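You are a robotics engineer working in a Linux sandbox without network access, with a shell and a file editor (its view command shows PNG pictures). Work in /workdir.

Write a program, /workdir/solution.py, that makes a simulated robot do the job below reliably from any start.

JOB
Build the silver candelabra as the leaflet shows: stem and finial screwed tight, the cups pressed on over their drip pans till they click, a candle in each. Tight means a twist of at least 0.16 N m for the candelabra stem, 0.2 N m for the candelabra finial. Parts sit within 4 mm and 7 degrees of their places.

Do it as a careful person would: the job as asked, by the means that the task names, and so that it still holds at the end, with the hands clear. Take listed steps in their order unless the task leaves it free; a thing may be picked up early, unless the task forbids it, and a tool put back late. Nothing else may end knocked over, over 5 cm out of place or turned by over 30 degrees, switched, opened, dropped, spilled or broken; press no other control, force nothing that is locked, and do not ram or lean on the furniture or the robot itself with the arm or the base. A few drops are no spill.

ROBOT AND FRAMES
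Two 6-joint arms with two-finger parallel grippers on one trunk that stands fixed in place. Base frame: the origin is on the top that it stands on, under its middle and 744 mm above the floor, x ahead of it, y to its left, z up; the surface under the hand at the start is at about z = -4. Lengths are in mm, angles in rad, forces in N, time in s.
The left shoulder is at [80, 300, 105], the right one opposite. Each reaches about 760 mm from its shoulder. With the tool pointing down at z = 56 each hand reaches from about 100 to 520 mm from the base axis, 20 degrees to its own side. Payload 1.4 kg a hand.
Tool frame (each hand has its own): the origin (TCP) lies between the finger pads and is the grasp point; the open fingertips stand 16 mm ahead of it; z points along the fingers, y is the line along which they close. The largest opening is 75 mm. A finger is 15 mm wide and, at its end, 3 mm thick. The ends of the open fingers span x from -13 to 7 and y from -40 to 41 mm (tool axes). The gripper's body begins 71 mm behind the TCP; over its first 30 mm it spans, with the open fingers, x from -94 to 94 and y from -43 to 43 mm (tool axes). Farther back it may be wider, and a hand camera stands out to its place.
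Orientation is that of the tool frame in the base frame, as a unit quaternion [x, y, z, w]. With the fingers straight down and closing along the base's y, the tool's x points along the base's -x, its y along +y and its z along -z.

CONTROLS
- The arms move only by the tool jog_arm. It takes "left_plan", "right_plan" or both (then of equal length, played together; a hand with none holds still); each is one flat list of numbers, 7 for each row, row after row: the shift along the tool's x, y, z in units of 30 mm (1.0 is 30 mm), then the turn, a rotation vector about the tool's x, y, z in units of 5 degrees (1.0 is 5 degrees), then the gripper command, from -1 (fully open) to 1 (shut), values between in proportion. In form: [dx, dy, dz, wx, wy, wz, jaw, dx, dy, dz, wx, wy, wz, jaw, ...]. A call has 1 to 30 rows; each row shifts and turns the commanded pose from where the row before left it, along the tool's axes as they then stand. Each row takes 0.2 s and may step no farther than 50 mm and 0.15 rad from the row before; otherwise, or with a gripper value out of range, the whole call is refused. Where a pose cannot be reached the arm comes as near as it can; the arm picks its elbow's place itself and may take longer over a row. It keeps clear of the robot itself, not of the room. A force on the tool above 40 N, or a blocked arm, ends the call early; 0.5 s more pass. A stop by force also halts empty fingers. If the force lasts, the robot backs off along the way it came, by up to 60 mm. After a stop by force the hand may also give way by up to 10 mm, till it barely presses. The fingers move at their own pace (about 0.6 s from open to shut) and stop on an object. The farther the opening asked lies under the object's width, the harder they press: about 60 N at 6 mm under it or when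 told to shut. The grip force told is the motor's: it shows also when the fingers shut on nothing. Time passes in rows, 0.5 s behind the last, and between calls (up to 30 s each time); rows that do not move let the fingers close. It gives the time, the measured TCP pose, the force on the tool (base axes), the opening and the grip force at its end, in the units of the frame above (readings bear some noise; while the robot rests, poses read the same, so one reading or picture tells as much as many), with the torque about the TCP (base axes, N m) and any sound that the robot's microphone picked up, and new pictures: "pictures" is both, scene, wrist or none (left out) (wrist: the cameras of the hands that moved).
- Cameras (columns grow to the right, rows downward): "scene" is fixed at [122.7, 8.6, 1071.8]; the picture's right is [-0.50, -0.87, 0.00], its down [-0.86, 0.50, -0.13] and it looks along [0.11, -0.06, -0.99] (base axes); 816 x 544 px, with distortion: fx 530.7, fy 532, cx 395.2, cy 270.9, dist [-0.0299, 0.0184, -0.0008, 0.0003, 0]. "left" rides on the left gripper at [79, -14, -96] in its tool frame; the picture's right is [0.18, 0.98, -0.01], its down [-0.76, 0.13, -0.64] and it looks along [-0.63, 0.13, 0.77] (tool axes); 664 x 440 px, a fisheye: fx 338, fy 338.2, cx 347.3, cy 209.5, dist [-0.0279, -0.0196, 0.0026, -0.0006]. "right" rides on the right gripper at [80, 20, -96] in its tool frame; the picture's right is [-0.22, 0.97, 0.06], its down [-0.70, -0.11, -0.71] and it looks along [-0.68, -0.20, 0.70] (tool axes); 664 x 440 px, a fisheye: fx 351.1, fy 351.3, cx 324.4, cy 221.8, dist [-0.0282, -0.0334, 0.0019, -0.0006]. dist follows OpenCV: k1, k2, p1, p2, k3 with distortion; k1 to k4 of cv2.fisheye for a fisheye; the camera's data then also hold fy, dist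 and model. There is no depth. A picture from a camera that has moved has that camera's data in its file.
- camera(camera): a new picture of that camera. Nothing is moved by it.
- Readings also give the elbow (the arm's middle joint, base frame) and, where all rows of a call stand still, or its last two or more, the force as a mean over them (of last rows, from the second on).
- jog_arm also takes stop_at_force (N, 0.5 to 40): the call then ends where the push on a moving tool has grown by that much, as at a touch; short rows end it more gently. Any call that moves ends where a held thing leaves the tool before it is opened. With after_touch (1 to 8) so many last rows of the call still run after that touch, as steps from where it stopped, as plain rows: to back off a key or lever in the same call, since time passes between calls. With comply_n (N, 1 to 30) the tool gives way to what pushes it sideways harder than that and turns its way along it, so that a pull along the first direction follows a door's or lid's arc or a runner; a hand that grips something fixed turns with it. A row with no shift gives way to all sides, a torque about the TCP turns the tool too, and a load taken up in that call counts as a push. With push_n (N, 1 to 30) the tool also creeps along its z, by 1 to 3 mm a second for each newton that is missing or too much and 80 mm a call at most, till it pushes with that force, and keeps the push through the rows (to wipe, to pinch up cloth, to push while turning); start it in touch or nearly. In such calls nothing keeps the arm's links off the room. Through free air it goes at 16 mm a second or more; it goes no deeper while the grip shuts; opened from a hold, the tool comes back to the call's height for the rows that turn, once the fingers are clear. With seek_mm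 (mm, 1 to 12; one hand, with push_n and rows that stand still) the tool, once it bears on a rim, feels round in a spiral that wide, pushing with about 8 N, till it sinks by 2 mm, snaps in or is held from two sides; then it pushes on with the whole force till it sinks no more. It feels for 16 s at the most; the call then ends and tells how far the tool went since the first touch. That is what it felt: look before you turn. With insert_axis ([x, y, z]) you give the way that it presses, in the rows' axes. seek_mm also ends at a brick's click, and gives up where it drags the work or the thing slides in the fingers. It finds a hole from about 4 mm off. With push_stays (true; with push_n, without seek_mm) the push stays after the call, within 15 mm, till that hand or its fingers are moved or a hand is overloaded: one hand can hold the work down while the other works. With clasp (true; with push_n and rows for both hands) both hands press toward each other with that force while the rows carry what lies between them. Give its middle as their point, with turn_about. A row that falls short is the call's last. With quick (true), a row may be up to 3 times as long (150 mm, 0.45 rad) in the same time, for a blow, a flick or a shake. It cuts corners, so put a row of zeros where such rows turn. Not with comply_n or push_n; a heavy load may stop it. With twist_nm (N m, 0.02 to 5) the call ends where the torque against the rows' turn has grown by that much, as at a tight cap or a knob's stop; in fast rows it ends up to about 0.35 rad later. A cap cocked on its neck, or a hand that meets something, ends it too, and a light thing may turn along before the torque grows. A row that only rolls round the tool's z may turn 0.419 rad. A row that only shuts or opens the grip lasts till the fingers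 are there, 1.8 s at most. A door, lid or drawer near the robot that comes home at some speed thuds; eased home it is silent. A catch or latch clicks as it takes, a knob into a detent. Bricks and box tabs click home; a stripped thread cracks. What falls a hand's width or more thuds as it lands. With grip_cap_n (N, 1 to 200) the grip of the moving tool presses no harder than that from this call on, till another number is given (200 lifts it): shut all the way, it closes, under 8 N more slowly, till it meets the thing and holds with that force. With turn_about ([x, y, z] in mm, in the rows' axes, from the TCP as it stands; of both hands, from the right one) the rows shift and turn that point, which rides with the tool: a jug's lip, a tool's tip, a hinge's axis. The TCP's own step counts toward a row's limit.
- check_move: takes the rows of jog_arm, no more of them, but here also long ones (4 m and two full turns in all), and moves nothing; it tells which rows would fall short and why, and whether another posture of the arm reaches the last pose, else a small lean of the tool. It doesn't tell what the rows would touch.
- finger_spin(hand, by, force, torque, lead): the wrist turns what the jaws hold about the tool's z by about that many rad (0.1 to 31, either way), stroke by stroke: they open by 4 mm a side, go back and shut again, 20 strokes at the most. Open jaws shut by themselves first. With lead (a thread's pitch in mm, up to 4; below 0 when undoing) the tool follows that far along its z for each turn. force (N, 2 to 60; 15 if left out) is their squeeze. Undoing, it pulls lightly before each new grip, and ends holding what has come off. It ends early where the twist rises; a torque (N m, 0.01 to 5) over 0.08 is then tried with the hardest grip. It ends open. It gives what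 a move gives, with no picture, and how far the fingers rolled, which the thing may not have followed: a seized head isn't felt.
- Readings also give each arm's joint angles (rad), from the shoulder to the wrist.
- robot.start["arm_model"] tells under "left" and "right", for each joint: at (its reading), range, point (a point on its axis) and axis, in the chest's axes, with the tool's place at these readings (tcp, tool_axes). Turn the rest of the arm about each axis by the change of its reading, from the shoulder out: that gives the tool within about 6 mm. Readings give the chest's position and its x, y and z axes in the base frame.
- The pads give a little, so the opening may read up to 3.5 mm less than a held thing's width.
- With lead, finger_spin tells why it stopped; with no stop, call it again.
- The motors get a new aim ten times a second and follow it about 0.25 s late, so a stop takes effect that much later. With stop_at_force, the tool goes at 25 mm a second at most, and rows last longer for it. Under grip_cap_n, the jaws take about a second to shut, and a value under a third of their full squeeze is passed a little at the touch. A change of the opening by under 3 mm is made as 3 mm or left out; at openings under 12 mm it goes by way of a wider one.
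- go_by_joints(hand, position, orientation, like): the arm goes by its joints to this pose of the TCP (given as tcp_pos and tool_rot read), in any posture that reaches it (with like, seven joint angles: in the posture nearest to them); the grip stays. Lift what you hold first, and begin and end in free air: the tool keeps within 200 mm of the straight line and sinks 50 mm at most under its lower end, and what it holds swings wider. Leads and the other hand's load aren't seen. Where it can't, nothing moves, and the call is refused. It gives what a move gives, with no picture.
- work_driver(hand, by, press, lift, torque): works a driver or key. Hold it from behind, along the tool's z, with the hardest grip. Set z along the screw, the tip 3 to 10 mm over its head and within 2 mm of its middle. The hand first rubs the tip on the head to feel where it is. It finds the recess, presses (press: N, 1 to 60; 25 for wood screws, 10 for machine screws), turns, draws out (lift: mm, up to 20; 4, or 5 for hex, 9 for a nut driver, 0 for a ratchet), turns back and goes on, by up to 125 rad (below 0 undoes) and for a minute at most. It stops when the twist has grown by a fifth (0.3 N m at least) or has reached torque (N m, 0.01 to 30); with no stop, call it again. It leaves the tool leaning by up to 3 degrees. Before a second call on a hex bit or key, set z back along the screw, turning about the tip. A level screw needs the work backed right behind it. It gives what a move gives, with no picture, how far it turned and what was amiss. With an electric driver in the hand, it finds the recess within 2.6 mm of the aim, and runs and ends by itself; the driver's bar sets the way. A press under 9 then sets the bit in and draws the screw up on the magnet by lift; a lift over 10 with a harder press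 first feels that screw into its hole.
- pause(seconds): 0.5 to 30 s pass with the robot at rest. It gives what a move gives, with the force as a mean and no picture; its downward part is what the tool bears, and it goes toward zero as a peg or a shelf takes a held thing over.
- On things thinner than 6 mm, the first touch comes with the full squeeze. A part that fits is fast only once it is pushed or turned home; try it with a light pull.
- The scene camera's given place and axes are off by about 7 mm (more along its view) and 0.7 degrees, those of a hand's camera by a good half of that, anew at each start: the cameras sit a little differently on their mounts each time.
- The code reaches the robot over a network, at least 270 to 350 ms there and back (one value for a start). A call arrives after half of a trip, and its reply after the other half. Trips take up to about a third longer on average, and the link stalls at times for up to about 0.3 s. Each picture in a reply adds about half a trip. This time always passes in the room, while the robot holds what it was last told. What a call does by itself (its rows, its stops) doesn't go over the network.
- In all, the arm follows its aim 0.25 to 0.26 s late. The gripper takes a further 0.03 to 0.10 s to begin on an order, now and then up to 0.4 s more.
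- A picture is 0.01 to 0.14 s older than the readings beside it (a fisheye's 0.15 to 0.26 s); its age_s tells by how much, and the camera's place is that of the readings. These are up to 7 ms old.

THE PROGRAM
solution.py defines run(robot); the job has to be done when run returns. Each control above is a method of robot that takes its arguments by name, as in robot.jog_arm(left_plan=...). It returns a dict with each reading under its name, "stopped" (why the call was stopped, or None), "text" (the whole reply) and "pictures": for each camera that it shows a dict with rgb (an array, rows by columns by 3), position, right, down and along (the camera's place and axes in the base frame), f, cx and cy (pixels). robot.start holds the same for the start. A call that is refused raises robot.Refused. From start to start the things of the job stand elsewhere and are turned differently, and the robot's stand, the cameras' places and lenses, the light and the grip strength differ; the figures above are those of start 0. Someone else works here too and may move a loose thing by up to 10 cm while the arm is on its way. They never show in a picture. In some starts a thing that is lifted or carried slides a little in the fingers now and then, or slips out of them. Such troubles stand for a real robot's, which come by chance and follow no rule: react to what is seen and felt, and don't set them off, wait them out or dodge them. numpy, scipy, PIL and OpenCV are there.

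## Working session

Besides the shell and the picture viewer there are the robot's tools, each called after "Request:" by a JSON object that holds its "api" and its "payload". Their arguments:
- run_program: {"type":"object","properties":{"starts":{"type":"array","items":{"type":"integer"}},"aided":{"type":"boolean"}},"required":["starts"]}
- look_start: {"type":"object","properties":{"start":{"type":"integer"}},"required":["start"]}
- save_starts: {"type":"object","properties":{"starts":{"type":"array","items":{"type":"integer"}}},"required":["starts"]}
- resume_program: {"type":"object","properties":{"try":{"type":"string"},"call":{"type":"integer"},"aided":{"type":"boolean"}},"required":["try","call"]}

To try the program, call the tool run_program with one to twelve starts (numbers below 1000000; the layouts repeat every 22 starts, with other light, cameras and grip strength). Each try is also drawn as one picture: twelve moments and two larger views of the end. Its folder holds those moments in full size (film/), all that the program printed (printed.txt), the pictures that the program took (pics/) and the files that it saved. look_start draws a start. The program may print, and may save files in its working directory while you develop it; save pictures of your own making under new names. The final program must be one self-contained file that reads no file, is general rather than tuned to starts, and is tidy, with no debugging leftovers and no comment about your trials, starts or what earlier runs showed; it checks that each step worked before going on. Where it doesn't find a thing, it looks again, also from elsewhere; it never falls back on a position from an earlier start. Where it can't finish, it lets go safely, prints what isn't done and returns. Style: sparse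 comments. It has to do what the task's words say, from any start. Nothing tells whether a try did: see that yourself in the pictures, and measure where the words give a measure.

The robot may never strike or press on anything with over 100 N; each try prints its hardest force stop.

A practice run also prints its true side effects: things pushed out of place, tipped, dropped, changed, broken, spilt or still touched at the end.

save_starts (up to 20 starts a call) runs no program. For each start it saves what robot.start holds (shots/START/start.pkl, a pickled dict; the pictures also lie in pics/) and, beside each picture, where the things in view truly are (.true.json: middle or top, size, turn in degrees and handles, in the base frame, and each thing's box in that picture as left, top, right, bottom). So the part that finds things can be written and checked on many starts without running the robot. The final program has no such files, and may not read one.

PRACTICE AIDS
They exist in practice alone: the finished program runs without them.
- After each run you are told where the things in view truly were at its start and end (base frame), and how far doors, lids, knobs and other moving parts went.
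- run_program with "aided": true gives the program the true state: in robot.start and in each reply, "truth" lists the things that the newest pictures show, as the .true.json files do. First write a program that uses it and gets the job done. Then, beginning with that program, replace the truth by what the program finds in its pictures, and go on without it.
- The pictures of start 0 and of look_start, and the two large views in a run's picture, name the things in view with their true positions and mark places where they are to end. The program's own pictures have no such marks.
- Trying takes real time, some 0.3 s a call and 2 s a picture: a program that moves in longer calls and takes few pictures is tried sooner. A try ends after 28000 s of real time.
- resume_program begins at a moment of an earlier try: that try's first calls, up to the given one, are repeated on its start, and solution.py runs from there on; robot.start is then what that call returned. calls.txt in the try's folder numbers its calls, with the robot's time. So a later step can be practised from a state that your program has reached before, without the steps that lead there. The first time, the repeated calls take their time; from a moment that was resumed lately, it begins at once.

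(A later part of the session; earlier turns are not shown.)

View /tmp/m0.png

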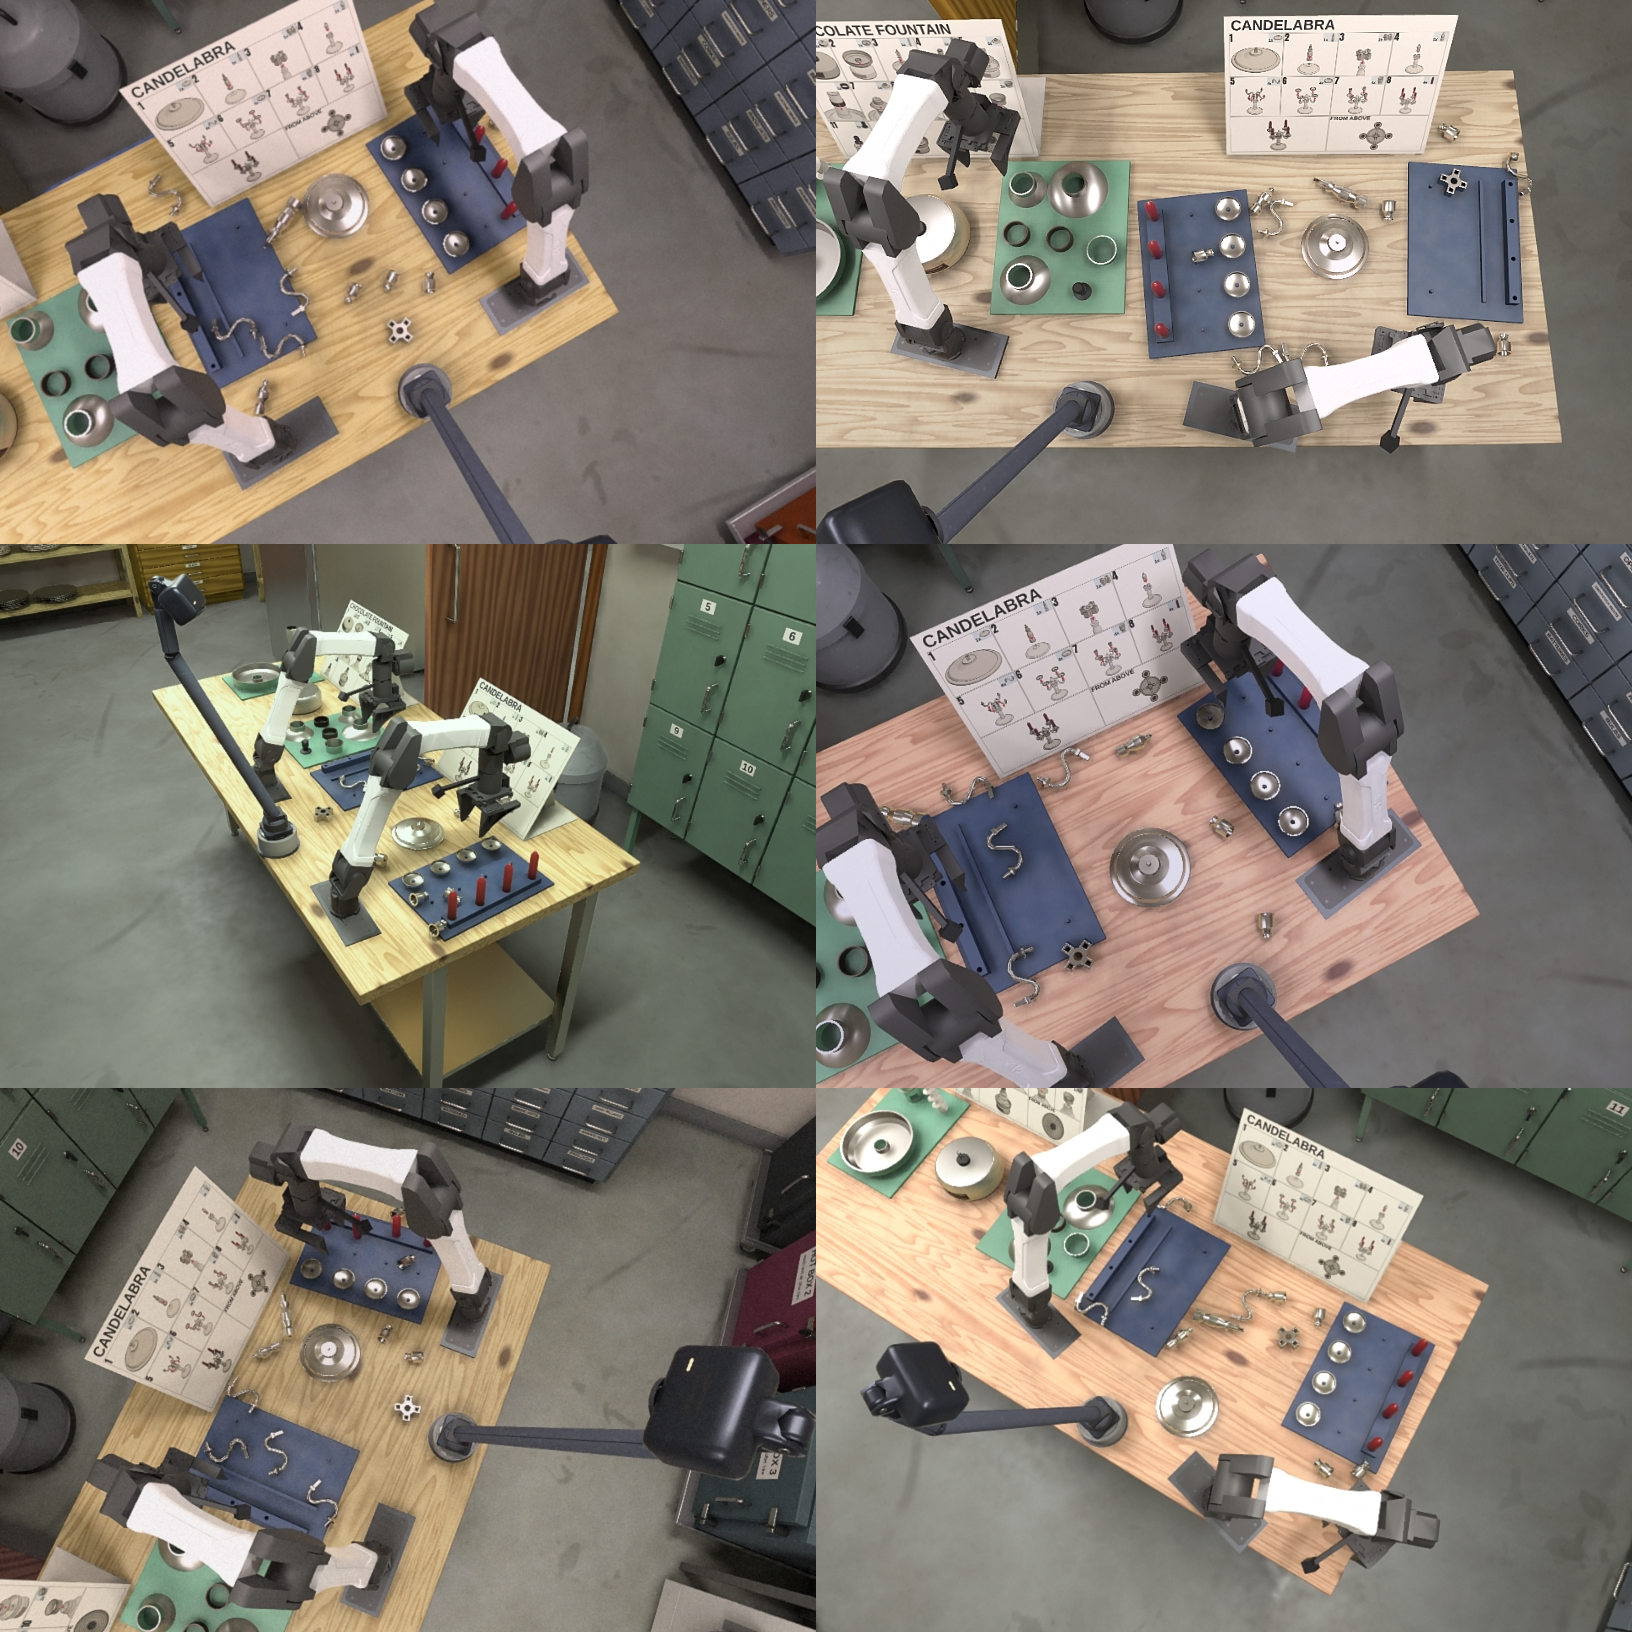

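View /tmp/m1.png

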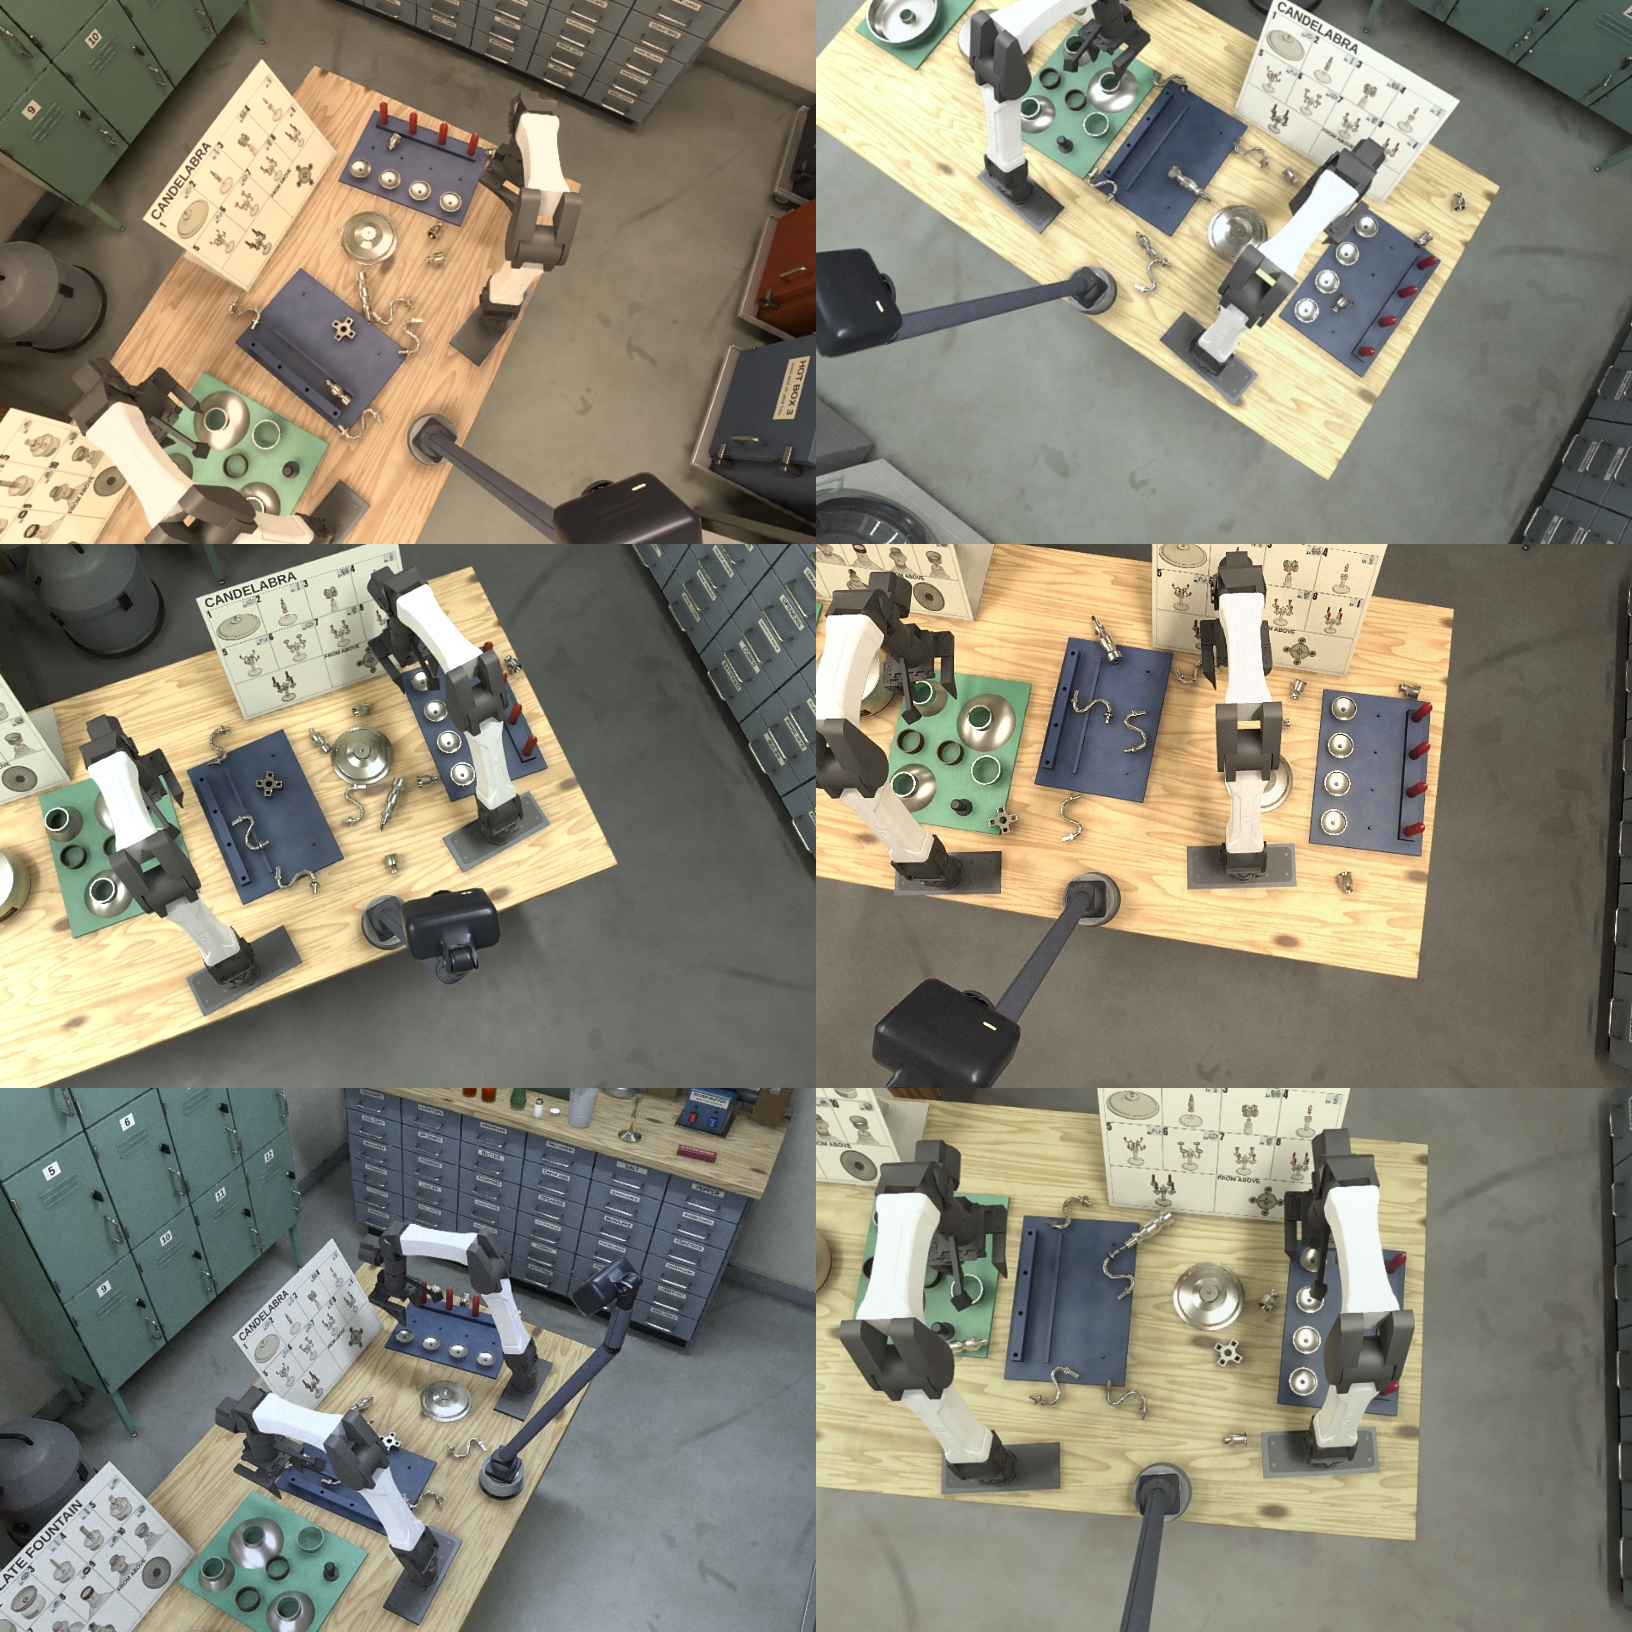

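View /tmp/m2.png

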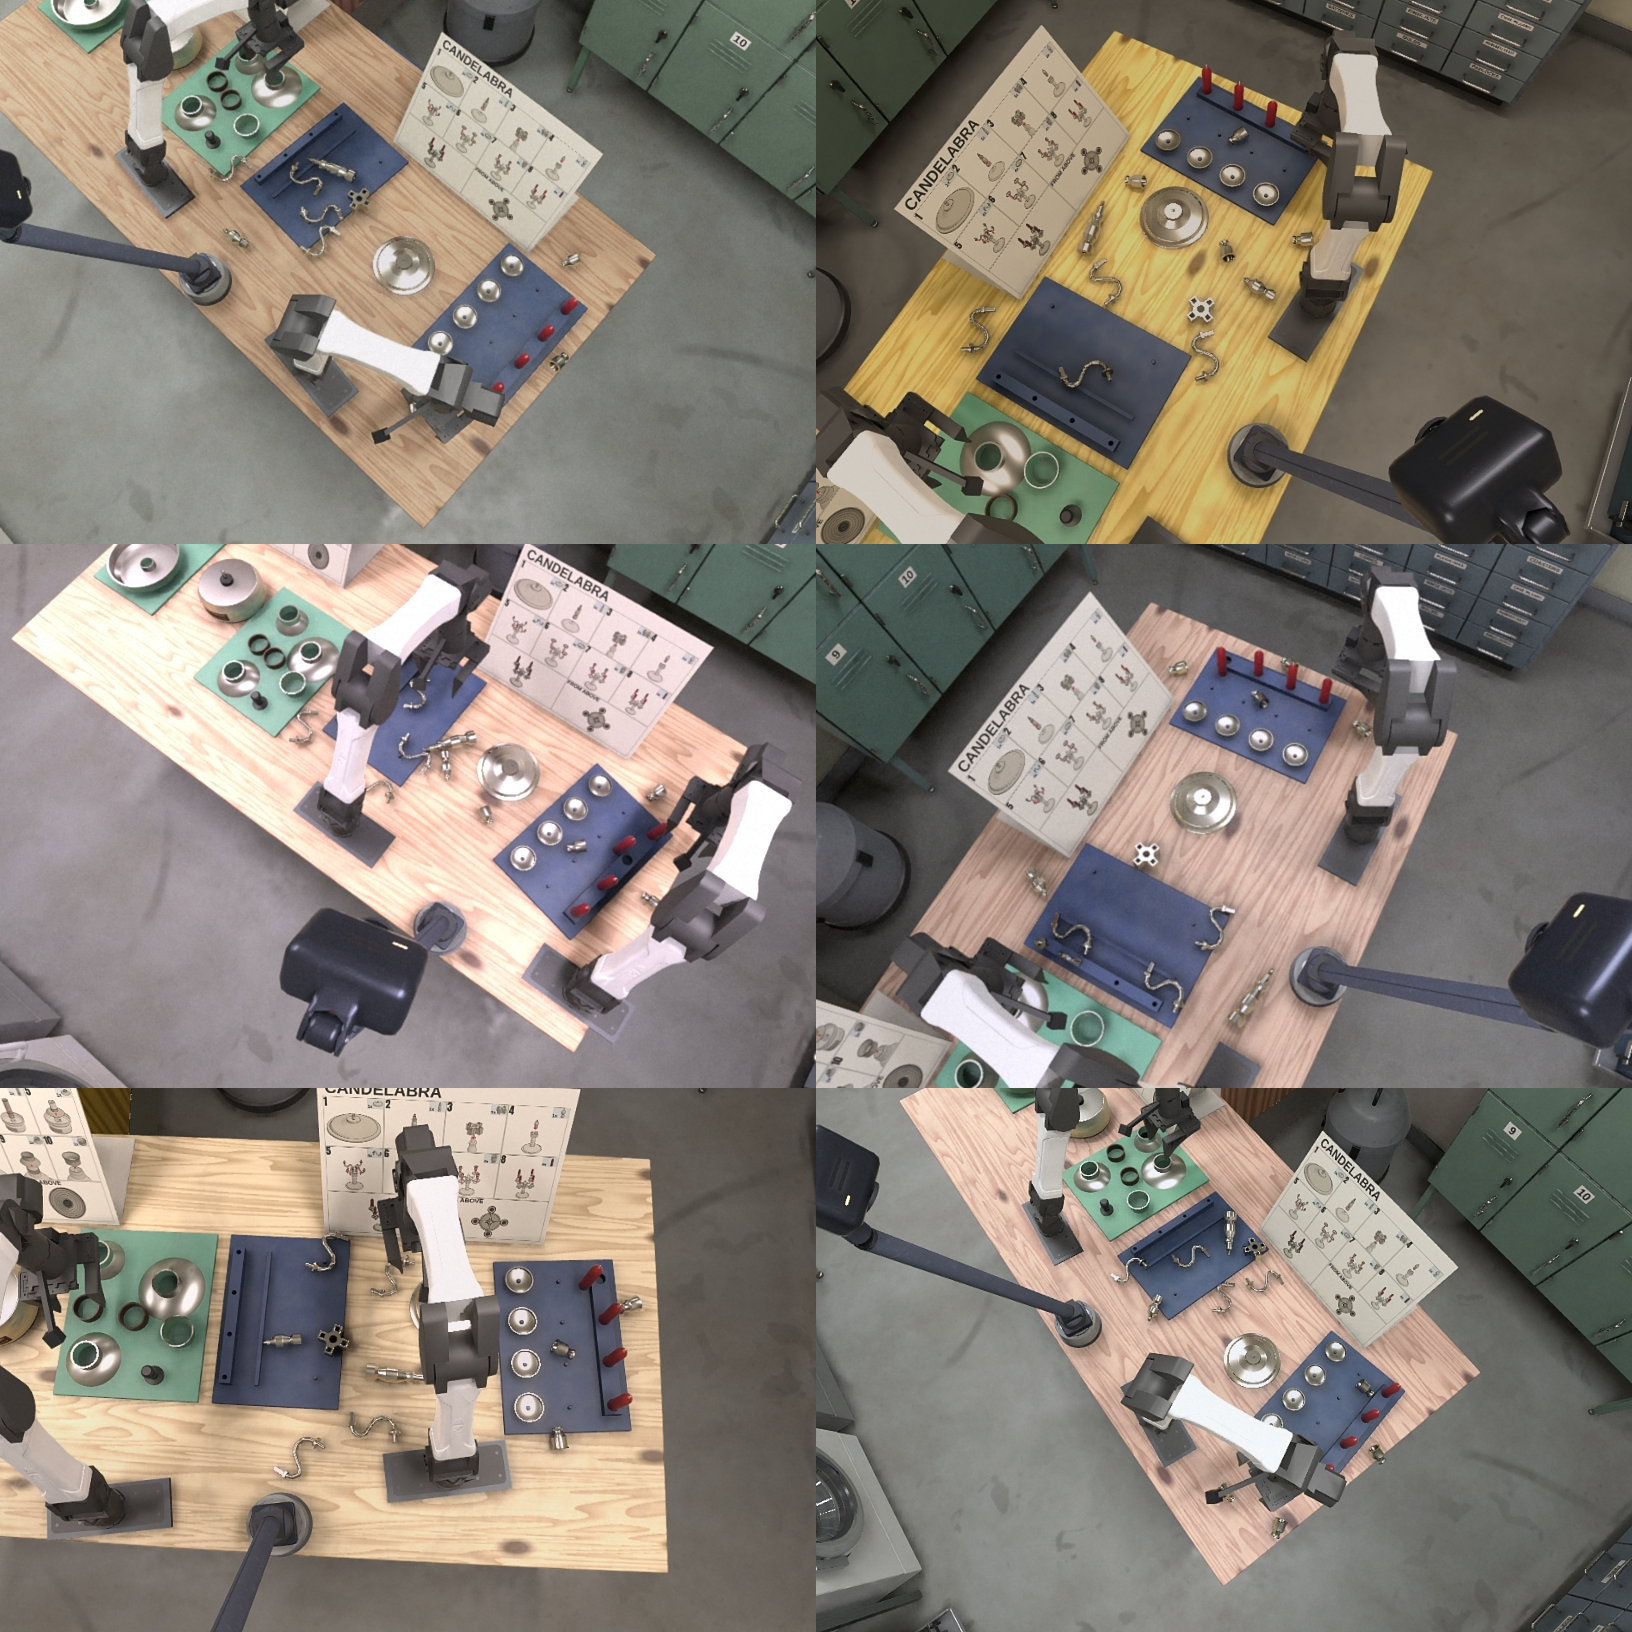

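View /tmp/m3.png

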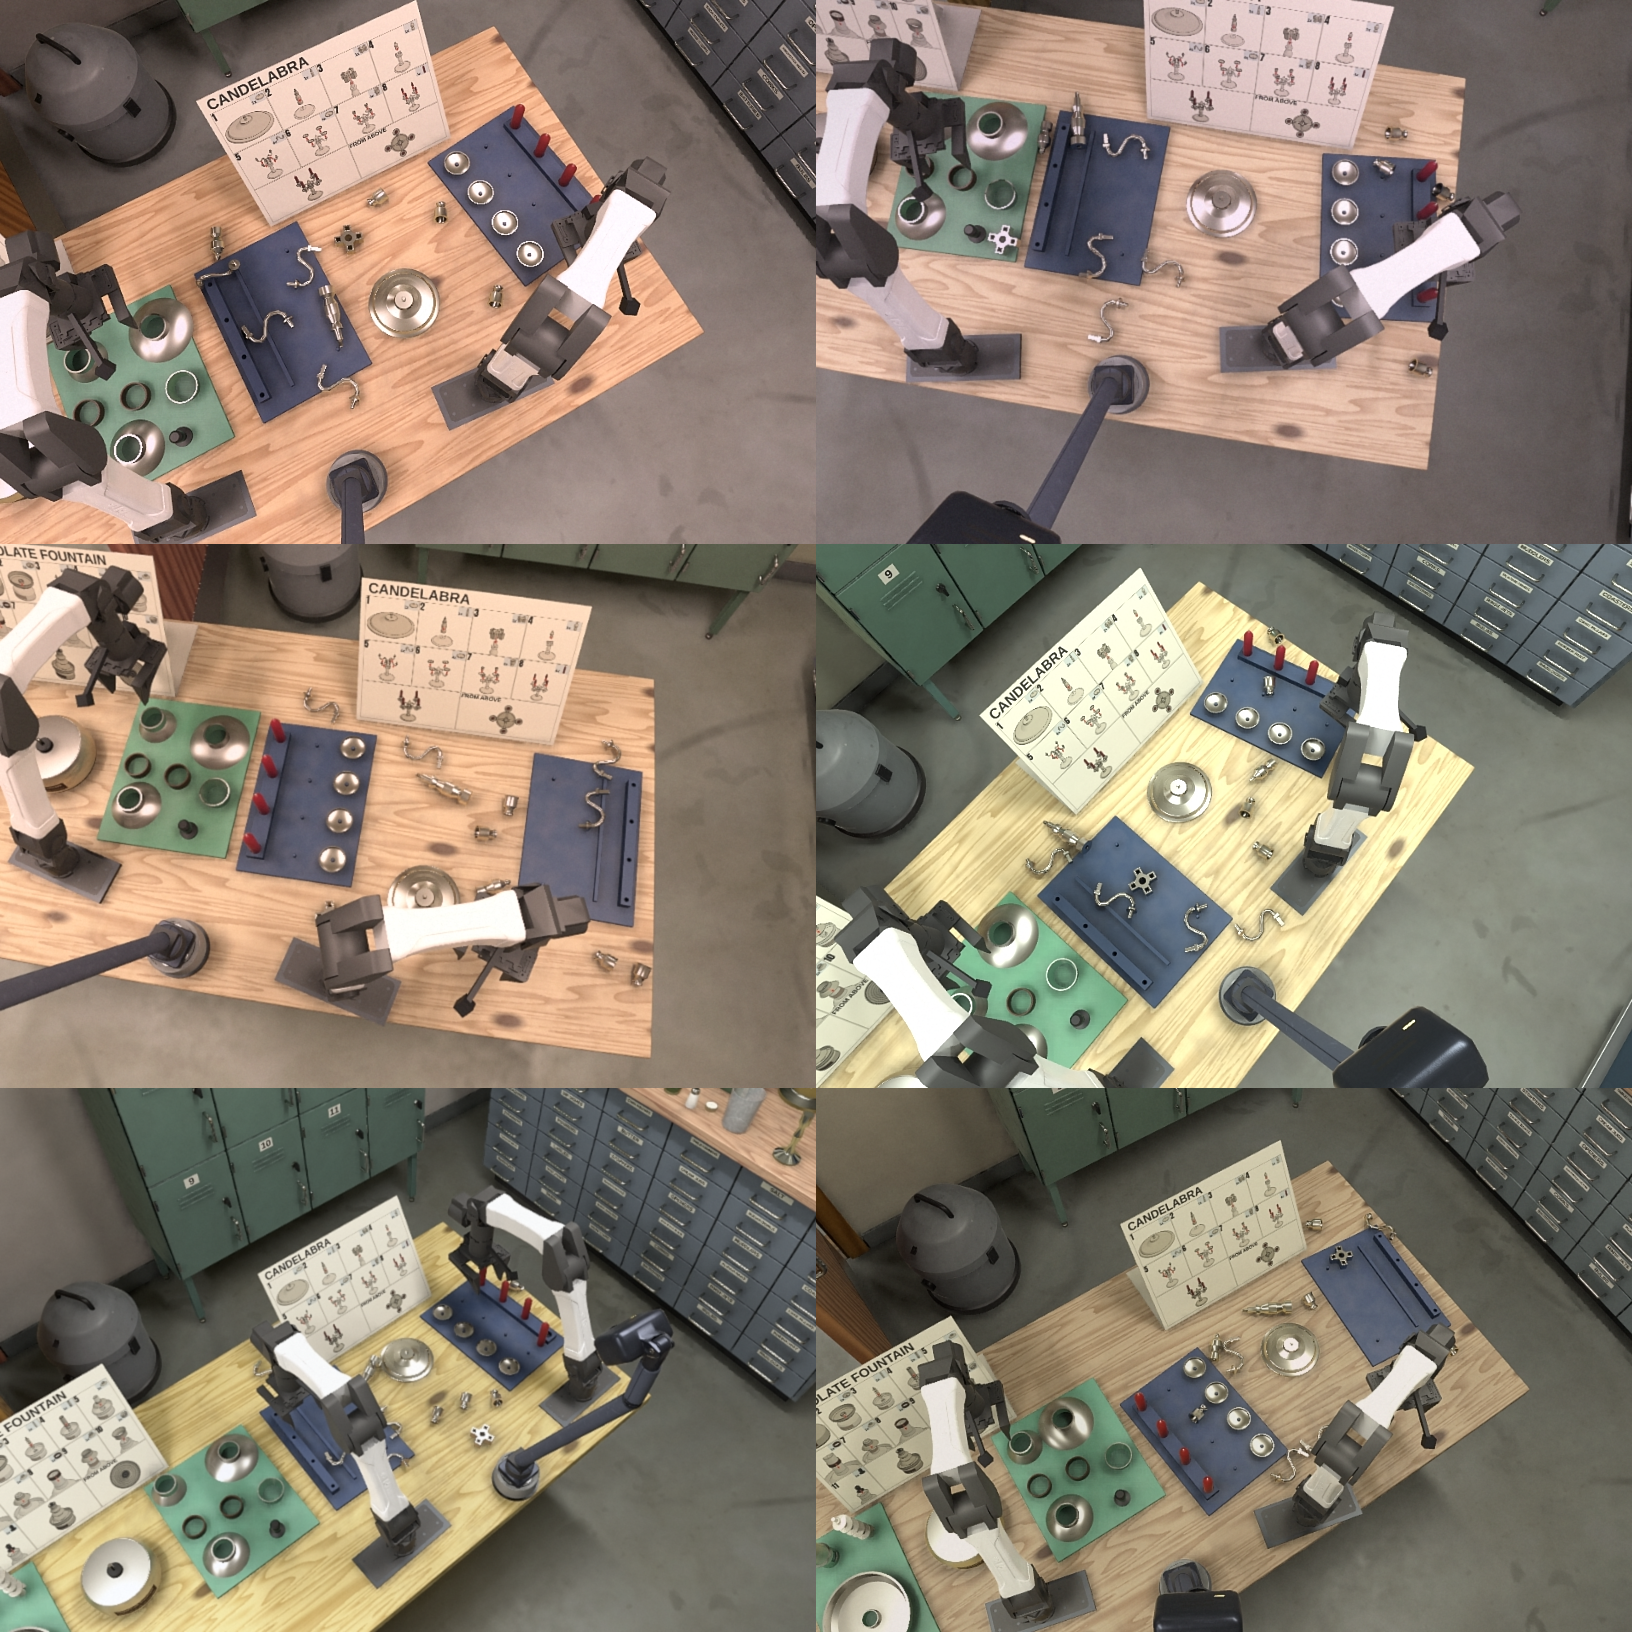

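```bash
cd /workdir; cat > tools_truth.py <<'E'
import json,pickle,numpy as np
def truth(s):
    T={}
    for c in ('scene','left','right'):
        for t in json.load(open(f'shots/{s}/pics/000_{c}.true.json'))['things']:
            T[(t['name'],tuple(t['centre']))]=t
    return list(T.values())
if __name__=='__main__':
    names={}
    for s in range(24):
        d=pickle.load(open(f'shots/{s}/start.pkl','rb'))
        T=truth(s)
        for t in T: names.setdefault(t['name'],set()).add(tuple(t['size']))
        o=[]
        for n in ('foot','stem','hub','finial','arm'):
            o.append(n[:3]+':'+' '.join('%d,%d/%d'%(t['centre'][0],t['centre'][1],t['tilt']) for t in T if t['name'].endswith(n)))
        print(s,[int(v) for v in d['right_tcp_pos']],[t['foot_top_z'][0] for t in T if t['name'].endswith('foot')],' '.join(o))
    print(names)
E
python3 tools_truth.py
```

```text
0 [397, -294, 124] [-4.0] foo:420,-33/0 ste:441,84/91 hub:129,-17/0 fin:156,282/85 arm:308,127/97 220,199/82 297,265/73 617,263/82
1 [158, -538, 124] [-8.0] foo:430,-404/0 ste:547,-389/92 hub:616,-614/0 fin:493,-240/87 arm:167,-298/78 201,-391/82 459,-272/82 675,-751/108
2 [398, -294, 124] [-3.0] foo:341,-127/0 ste:174,-152/92 hub:148,60/0 fin:414,155/85 arm:277,154/82 533,193/94 352,106/82 474,171/82
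3 [398, -293, 124] [-2.0] foo:268,-2/0 ste:604,303/99 hub:216,180/15 fin:465,-110/85 arm:243,272/98 570,180/91 504,21/82 436,183/82
4 [397, -294, 124] [-7.0] foo:329,-80/0 ste:460,-127/92 hub:118,-22/0 fin:465,-26/85 arm:451,211/82 346,176/82 209,236/82 468,84/81
5 [161, -537, 124] [0.0] foo:156,-107/0 ste:342,-20/92 hub:426,-157/0 fin:256,18/85 arm:159,211/94 289,171/82 481,284/73 423,-34/82
6 [158, -538, 124] [-8.0] foo:407,-270/0 ste:313,-146/92 hub:302,-60/0 fin:223,53/85 arm:246,-169/82 175,-143/81 140,74/81 506,54/81
7 [397, -293, 124] [-5.0] foo:317,-166/0 ste:329,-14/92 hub:175,-256/0 fin:158,-20/85 arm:117,-82/82 487,-66/83 198,150/84 500,206/82
8 [397, -294, 123] [-7.0] foo:350,-130/0 ste:216,-127/92 hub:382,79/0 fin:427,-64/87 arm:257,-59/82 303,161/71 168,121/92 525,135/81
9 [398, -294, 123] [-3.0] foo:236,-341/0 ste:547,-22/92 hub:162,181/14 fin:450,-324/85 arm:166,45/82 339,-87/82 395,0/90 473,-220/82
10 [397, -293, 123] [-9.0] foo:224,-158/0 ste:386,48/92 hub:287,38/0 fin:411,-43/85 arm:350,165/74 114,-42/82 141,139/81 478,192/104
11 [397, -294, 125] [-4.0] foo:370,-104/0 ste:501,16/86 hub:253,-135/0 fin:293,352/87 arm:174,59/107 554,165/81 204,197/81 420,70/82
12 [158, -538, 124] [-9.0] foo:358,-257/0 ste:383,30/90 hub:380,-75/0 fin:110,41/85 arm:203,191/73 249,-93/63 293,-42/103 321,50/96
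13 [158, -538, 124] [-9.0] foo:391,-292/0 ste:509,-182/92 hub:233,-159/0 fin:167,-258/85 arm:176,-91/82 560,109/82 417,-103/82 334,57/72
14 [397, -293, 124] [-5.0] foo:368,77/0 ste:342,221/91 hub:589,394/0 fin:291,194/85 arm:277,271/84 163,291/82 183,516/82 400,355/82
15 [158, -538, 124] [-8.0] foo:368,-191/0 ste:88,89/92 hub:402,-33/8 fin:561,121/85 arm:235,160/109 212,21/75 439,167/105 435,207/2
16 [398, -294, 124] [-9.0] foo:359,-339/0 ste:238,-235/92 hub:315,-124/0 fin:324,-31/87 arm:150,-180/82 113,-45/82 488,-126/82 432,-246/82
17 [158, -538, 125] [-4.0] foo:323,-294/0 ste:452,24/92 hub:487,-45/0 fin:181,-58/102 arm:332,22/82 347,-120/82 180,70/84 461,-133/82
18 [158, -538, 125] [-2.0] foo:271,-206/0 ste:295,-70/92 hub:432,-155/0 fin:528,93/85 arm:169,-32/88 327,50/91 458,104/4 411,-52/77
19 [159, -538, 124] [-8.0] foo:345,-202/0 ste:526,81/92 hub:281,221/0 fin:490,150/87 arm:122,20/82 243,43/82 465,-17/104 216,-86/82
20 [157, -538, 124] [-9.0] foo:259,-392/0 ste:490,-343/92 hub:163,-239/0 fin:332,-507/85 arm:554,-644/108 548,-276/82 569,-35/82 675,-641/103
21 [158, -538, 125] [-2.0] foo:380,-223/0 ste:493,7/98 hub:299,-28/0 fin:276,-372/85 arm:70,-116/82 479,70/105 160,-32/82 314,36/73
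22 [397, -294, 124] [-4.0] foo:420,-33/0 ste:441,84/91 hub:129,-17/0 fin: arm:308,127/97 220,199/82 297,265/73 617,263/82
23 [158, -538, 124] [-8.0] foo:430,-404/0 ste:547,-389/92 hub:616,-614/0 fin:493,-240/87 arm:167,-298/78 201,-391/82 459,-272/82 675,-751/108
{'candelabra foot': {(140.0, 140.0, 47.0)}, 'candelabra hub': {(56.0, 56.0, 22.0)}, 'candelabra arm': {(92.0, 22.0, 60.0)}, 'drip pan': {(52.0, 52.0, 11.0)}, 'red candle': {(20.0, 20.0, 94.0)}, 'candelabra stem': {(32.0, 32.0, 119.0)}, 'candelabra finial': {(27.0, 27.0, 68.0)}, 'candle cup': {(28.0, 28.0, 38.0)}}
```

```bash
cd /workdir; python3 - <<'E'
import pickle,numpy as np
np.set_printoptions(precision=3,suppress=True,linewidth=150)
from scipy.spatial.transform import Rotation as Ro
for s in (0,1,5,14):
  d=pickle.load(open(f'shots/{s}/start.pkl','rb'))
  for h in ('left','right'):
    m=d['arm_model'][h]
    at=np.array(m['at']);P=np.array(m['point']);A=np.array(m['axis']);t=np.array(m['tcp']);R=np.array(m['tool_axes']).T
    q=np.array([0,0,0,np.pi/2,np.pi/2,np.pi/2,0])
    for i in range(7):
        if i==2: continue
        r=Ro.from_rotvec(A[i]/np.linalg.norm(A[i])*(q[i]-at[i])).as_matrix()
        P[i+1:]=(P[i+1:]-P[i])@r.T+P[i];A[i+1:]=A[i+1:]@r.T;t=r@(t-P[i])+P[i];R=r@R
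    if s<2: print(s,h,d['chest position']);print(np.c_[P,A]);print(t,R.T.ravel())
    Rt=Ro.from_quat(d[h+'_tool_rot']).as_matrix();c=d[h]
    print(Rt.T@(c['position']-d[h+'_tcp_pos']),Rt.T@c['right'],Rt.T@c['along'],c['f'],c['rgb'].shape)
for s in range(24):
  d=pickle.load(open(f'shots/{s}/start.pkl','rb'));h='right'
  Rt=Ro.from_quat(d[h+'_tool_rot']).as_matrix();c=d[h]
  print(s,Rt.T@(c['position']-d[h+'_tcp_pos']),Rt.T@c['along'],c['f'],d['scene']['position'],d['scene']['f'])
E
```

```text
0 left [0.0, 0.0, 105.1]
[[ 60.    300.    -40.9     0.      0.     -1.   ]
 [ 80.001 300.013   0.      0.      1.      0.   ]
 [ 80.001 300.013   0.      0.      0.      0.   ]
 [ 79.962 299.995 264.037   0.      1.      0.   ]
 [325.036 299.98  323.989   0.      1.      0.   ]
 [364.543 299.995 249.956   1.     -0.     -0.   ]
 [324.984 299.947 214.683   0.     -0.      1.   ]]
[280.989 299.978  83.668] [-1.  0.  0.  0.  1.  0. -0.  0. -1.]Traceback (most recent call last):
  File "<stdin>", line 15, in <module>
KeyError: 'left'
```

```bash
cd /workdir; python3 - <<'E'
import pickle,numpy as np
np.set_printoptions(precision=2,suppress=True,linewidth=150)
from scipy.spatial.transform import Rotation as Ro
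for s in (0,1):
  d=pickle.load(open(f'shots/{s}/start.pkl','rb'))
  for h in ('right',):
    m=d['arm_model'][h]
    at=np.array(m['at']);P=np.array(m['point']);A=np.array(m['axis']);t=np.array(m['tcp']);R=np.array(m['tool_axes']).T
    q=np.array([0,0,0,np.pi/2,np.pi/2,np.pi/2,0])
    for i in range(7):
        if i==2: continue
        r=Ro.from_rotvec(A[i]/np.linalg.norm(A[i])*(q[i]-at[i])).as_matrix()
        P[i+1:]=(P[i+1:]-P[i])@r.T+P[i];A[i+1:]=A[i+1:]@r.T;t=r@(t-P[i])+P[i];R=r@R
    if s<2: print(s,h,d['chest position']);print(np.c_[P,A]);print(t,R.T.ravel())
for s in range(0,24,2):
  d=pickle.load(open(f'shots/{s}/start.pkl','rb'));o=[]
  for h in ('left','right'):
    Rt=Ro.from_quat(d[h+'_tool_rot']).as_matrix();c=d['pictures'][h]
    o+=[Rt.T@(c['position']-d[h+'_tcp_pos']),Rt.T@c['along'],c['f']]
  print(s,*o,d['pictures']['scene']['position'].round(),d['pictures']['scene']['f'])
E
```

```text
0 right [0.0, 0.0, 105.1]
[[  60.   -300.    -40.9     0.      0.      1.  ]
 [  80.   -300.      0.     -0.      1.      0.  ]
 [  80.   -300.      0.      0.      0.      0.  ]
 [  80.01 -300.    264.05   -0.      1.      0.  ]
 [ 325.02 -299.96  324.07   -0.      1.      0.  ]
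 [ 364.45 -300.04  250.01   -1.     -0.      0.  ]
 [ 325.03 -300.    214.76   -0.      0.     -1.  ]]
[ 280.95 -299.94   83.72] [-1. -0. -0.  0.  1. -0. -0.  0. -1.]
1 right [0.0, 0.1, 104.9]
[[  60.   -300.    -40.9     0.      0.      1.  ]
 [  79.96 -300.01    0.      0.      1.      0.  ]
 [  79.96 -300.01    0.      0.      0.      0.  ]
 [  79.95 -299.96  264.05    0.      1.     -0.  ]
 [ 324.96 -299.95  324.07    0.      1.     -0.  ]
 [ 364.48 -300.    250.04   -1.      0.     -0.  ]
 [ 324.99 -300.    214.76    0.      0.     -1.  ]]
[ 281.   -299.96   83.8 ] [-1.  0. -0.  0.  1.  0.  0.  0. -1.]
0 [ 78.4  -13.51 -95.74] [-0.63  0.13  0.77] 338.0 [ 79.77  19.59 -95.9 ] [-0.68 -0.2   0.7 ] 351.1 [ 123.    9. 1072.] 530.7
2 [ 81.03 -22.92 -97.59] [-0.65  0.06  0.76] 308.5 [ 84.07  19.65 -95.13] [-0.65 -0.13  0.75] 345.7 [ -321. -1368.  1081.] 673.8
4 [ 81.46 -14.94 -94.71] [-0.66  0.13  0.74] 346.6 [ 83.88  20.77 -95.97] [-0.6  -0.19  0.78] 331.2 [ 106.  136. 1021.] 462.3
6 [ 83.02 -14.91 -97.36] [-0.63  0.16  0.76] 326.9 [ 79.33  20.16 -97.32] [-0.57 -0.17  0.8 ] 320.3 [  73.   35. 1083.] 479.3
8 [ 79.18 -21.65 -92.01] [-0.63  0.08  0.77] 327.0 [ 79.96  20.3  -93.44] [-0.69 -0.09  0.72] 322.7 [-180.   94. 1406.] 694.2
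10 [ 81.47 -16.65 -95.32] [-0.59  0.07  0.8 ] 333.5 [ 81.36  10.8  -92.91] [-0.64 -0.08  0.76] 327.6 [-240.  899. 1447.] 701.1
12 [ 81.58 -18.96 -94.13] [-0.68  0.13  0.72] 343.5 [ 76.4   12.76 -92.71] [-0.68 -0.19  0.71] 332.2 [  25. -605. 1380.] 651.1
14 [ 84.35 -11.02 -92.72] [-0.6   0.1   0.79] 314.4 [ 77.85  19.47 -93.94] [-0.6  -0.11  0.8 ] 329.1 [ -85.  -35. 1079.] 523.4
16 [ 78.04 -18.01 -93.28] [-0.62  0.1   0.78] 306.2 [ 83.24  14.25 -94.  ] [-0.69 -0.17  0.71] 334.3 [ -10. -187. 1133.] 639.2
18 [ 74.9  -19.51 -94.85] [-0.59  0.18  0.79] 312.2 [ 84.82  12.38 -92.51] [-0.63 -0.08  0.77] 330.8 [  39. -137. 1130.] 587.2
20 [ 76.21 -10.18 -93.05] [-0.59  0.06  0.8 ] 338.7 [ 77.8   12.66 -94.29] [-0.57 -0.17  0.8 ] 326.9 [   5. -430. 1156.] 616.6
22 [ 79.77 -11.36 -95.66] [-0.64  0.07  0.76] 321.6 [ 80.71  12.87 -94.85] [-0.63 -0.17  0.76] 310.4 [-365.  665. 1513.] 708.1
```

```bash
mkdir -p /workdir/dev; cd /workdir
cat > dev/kin.py <<'E'
import numpy as np
from scipy.spatial.transform import Rotation as Ro
SG={'left':-1.0,'right':1.0}
R0=np.diag([-1.0,1.0,-1.0])
TCP=np.array([44.0,0.0,166.3])
LO=np.array([-2.583,-1.536,0.035,-1.536,0.035,-2.059])
HI=np.array([3.019,2.059,3.054,1.536,3.107,2.059])
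def rx(a):
    c,s=np.cos(a),np.sin(a);return np.array([[1,0,0],[0,c,-s],[0,s,c]])
def ry(a):
    c,s=np.cos(a),np.sin(a);return np.array([[c,0,s],[0,1,0],[-s,0,c]])
def rz(a):
    c,s=np.cos(a),np.sin(a);return np.array([[c,-s,0],[s,c,0],[0,0,1]])
def fk(h,q):
    sg=SG[h];B=rz(sg*q[0]);a1=q[1];a2=a1+q[2]-np.pi/2;a3=a2+q[3]-np.pi/2
    W=np.array([60,-300*sg,105.])+B@(np.array([20,0,0])+ry(a1)@[0,0,264]+ry(a2)@[245,0,60]+ry(a3)@[0,0,-74])
    R=B@ry(a3)@rx(-sg*(q[4]-np.pi/2))@rz(-sg*q[5])@R0
    return W+R@TCP,R
def ik(h,p,R):
    sg=SG[h];W=p-R@TCP-[60,-300*sg,105.]
    psi=np.arctan2(W[1],W[0]);M=rz(-psi)@R@R0
    a3=np.arctan2(M[0,2],M[2,2]);phi=-np.arcsin(np.clip(M[1,2],-1,1));rho=np.arctan2(M[1,0],M[1,1])
    r=np.hypot(W[0],W[1])-20+74*np.sin(a3);z=W[2]+74*np.cos(a3)
    L1,L2=264.,np.hypot(245,60);d=np.hypot(r,z)
    c=(d*d-L1*L1-L2*L2)/(2*L1*L2)
    if abs(c)>1: return None
    e=np.arccos(c);a1=np.arctan2(r,z)-np.arctan2(L2*np.sin(e),L1+L2*c)
    a2=a1+e-np.arctan2(245,60)
    return np.array([sg*psi,a1,a2-a1+np.pi/2,a3-a2+np.pi/2,np.pi/2-sg*phi,-sg*rho])
def ok(q,m=0.0):
    return q is not None and np.all(q>LO+m) and np.all(q<HI-m)
def q6(r,h):
    return np.array(r[h+'_joint angles'])[[0,1,3,4,5,6]]
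def pose(r,h):
    return np.array(r[h+'_tcp_pos'],float),Ro.from_quat(r[h+'_tool_rot']).as_matrix()
E
cat > dev/e1.py <<'E'
import time,pickle
def run(robot):
    np.set_printoptions(precision=2,suppress=True,linewidth=170)
    r=robot.start;log=[]
    cmd={h:pose(r,h) for h in SG}
    def go(h,q,jaw=-1,**k):
        nonlocal r
        p,R=cmd[h];q0=ik(h,p,R);p1,R1=fk(h,q)
        n=int(max(np.abs(q-q0).max()/0.08,np.linalg.norm(p1-p)/25,Ro.from_matrix(R.T@R1).magnitude()/0.1))+1
        rows=[]
        for i in range(1,n+1):
            p1,R1=fk(h,q0+(q-q0)*i/n)
            rows+=list(R.T@(p1-p)/30)+list(Ro.from_matrix(R.T@R1).as_rotvec()/np.radians(5))+[jaw]
            p,R=p1,R1
        rows+=[0,0,0,0,0,0,jaw]*2
        t=time.time()
        while rows:
            r=robot.jog_arm(**{h+'_plan':[float(v) for v in rows[:210]]},**(k if len(rows)<=210 else {}));rows=rows[210:]
        cmd[h]=(p,R);pm,Rm=pose(r,h)
        print(h,'cmd',p,'err',pm-p,'qerr',np.degrees(q6(r,h)-q),'F',r[h+'_ft_force'],r['stopped'],r['time'],round(time.time()-t,1))
        log.append({a:b for a,b in r.items() if a!='pictures'})
        return r
    h='right'
    def at(p,yaw=0,pitch=0,roll=0,h='right',**k):
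        q=ik(h,np.array(p,float),rz(np.radians(yaw))@ry(-np.radians(pitch))@rz(np.radians(roll))@R0)
        if not ok(q): print('bad',p,q);return
        go(h,q,**k)
    at([400,-294,200]);print(r['text'])
    for i in range(3): at([400,-294,200])
    for i in range(6): at([400+i+1,-294,200])
    for i in range(6): at([406,-294,200+i+1])
    for i in range(6): at([406,-294+i+1,206])
    at([420,-150,220],20,100,pictures='both')
    at([520,-120,220],10,100,pictures='wrist')
    at([520,20,220],10,100,pictures='wrist')
    at([520,-50,150],10,90,pictures='wrist')
    at([420,-33,140],40,40,pictures='wrist')
    at([420,-33,80],40,40,pictures='wrist')
    at([441,84,60],45,40,pictures='wrist')
    at([308,127,60],55,40,pictures='wrist')
    at([230,-20,60],55,40,pictures='wrist')
    at([129,-17,60],75,30,pictures='wrist')
    at([300,-150,200],30,30)
    at([200,282,200],0,0,h='left')
    at([156,282,60],0,0,h='left',pictures='both')
    pickle.dump(log,open('log.pkl','wb'))
E
cat dev/kin.py dev/e1.py > solution.py; python3 - <<'E'
import sys;sys.path.insert(0,'dev')
from kin import *
import pickle
for s in (0,1):
  d=pickle.load(open(f'shots/{s}/start.pkl','rb'))
  for h in SG:
    p,R=pose(d,h);print(fk(h,q6(d,h))[0]-p,(ik(h,p,R)-q6(d,h)).round(4))
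E
```

```text
[-0.34853257  0.21190617 -0.43365532] [ 0.0009  0.     -0.0021  0.0005  0.0007  0.0008]
[ 0.00342822  0.1725949  -0.00296766] [-0.0002  0.0005 -0.0006  0.0006  0.0006 -0.0002]
[ 0.17655315  0.07949017 -0.43431383] [-0.0001 -0.0003 -0.0013  0.0019 -0.0003  0.0018]
[ 0.18075576 -0.16549666 -0.01853486] [-0.0011 -0.0009  0.0006  0.0003 -0.0014 -0.001 ]
```

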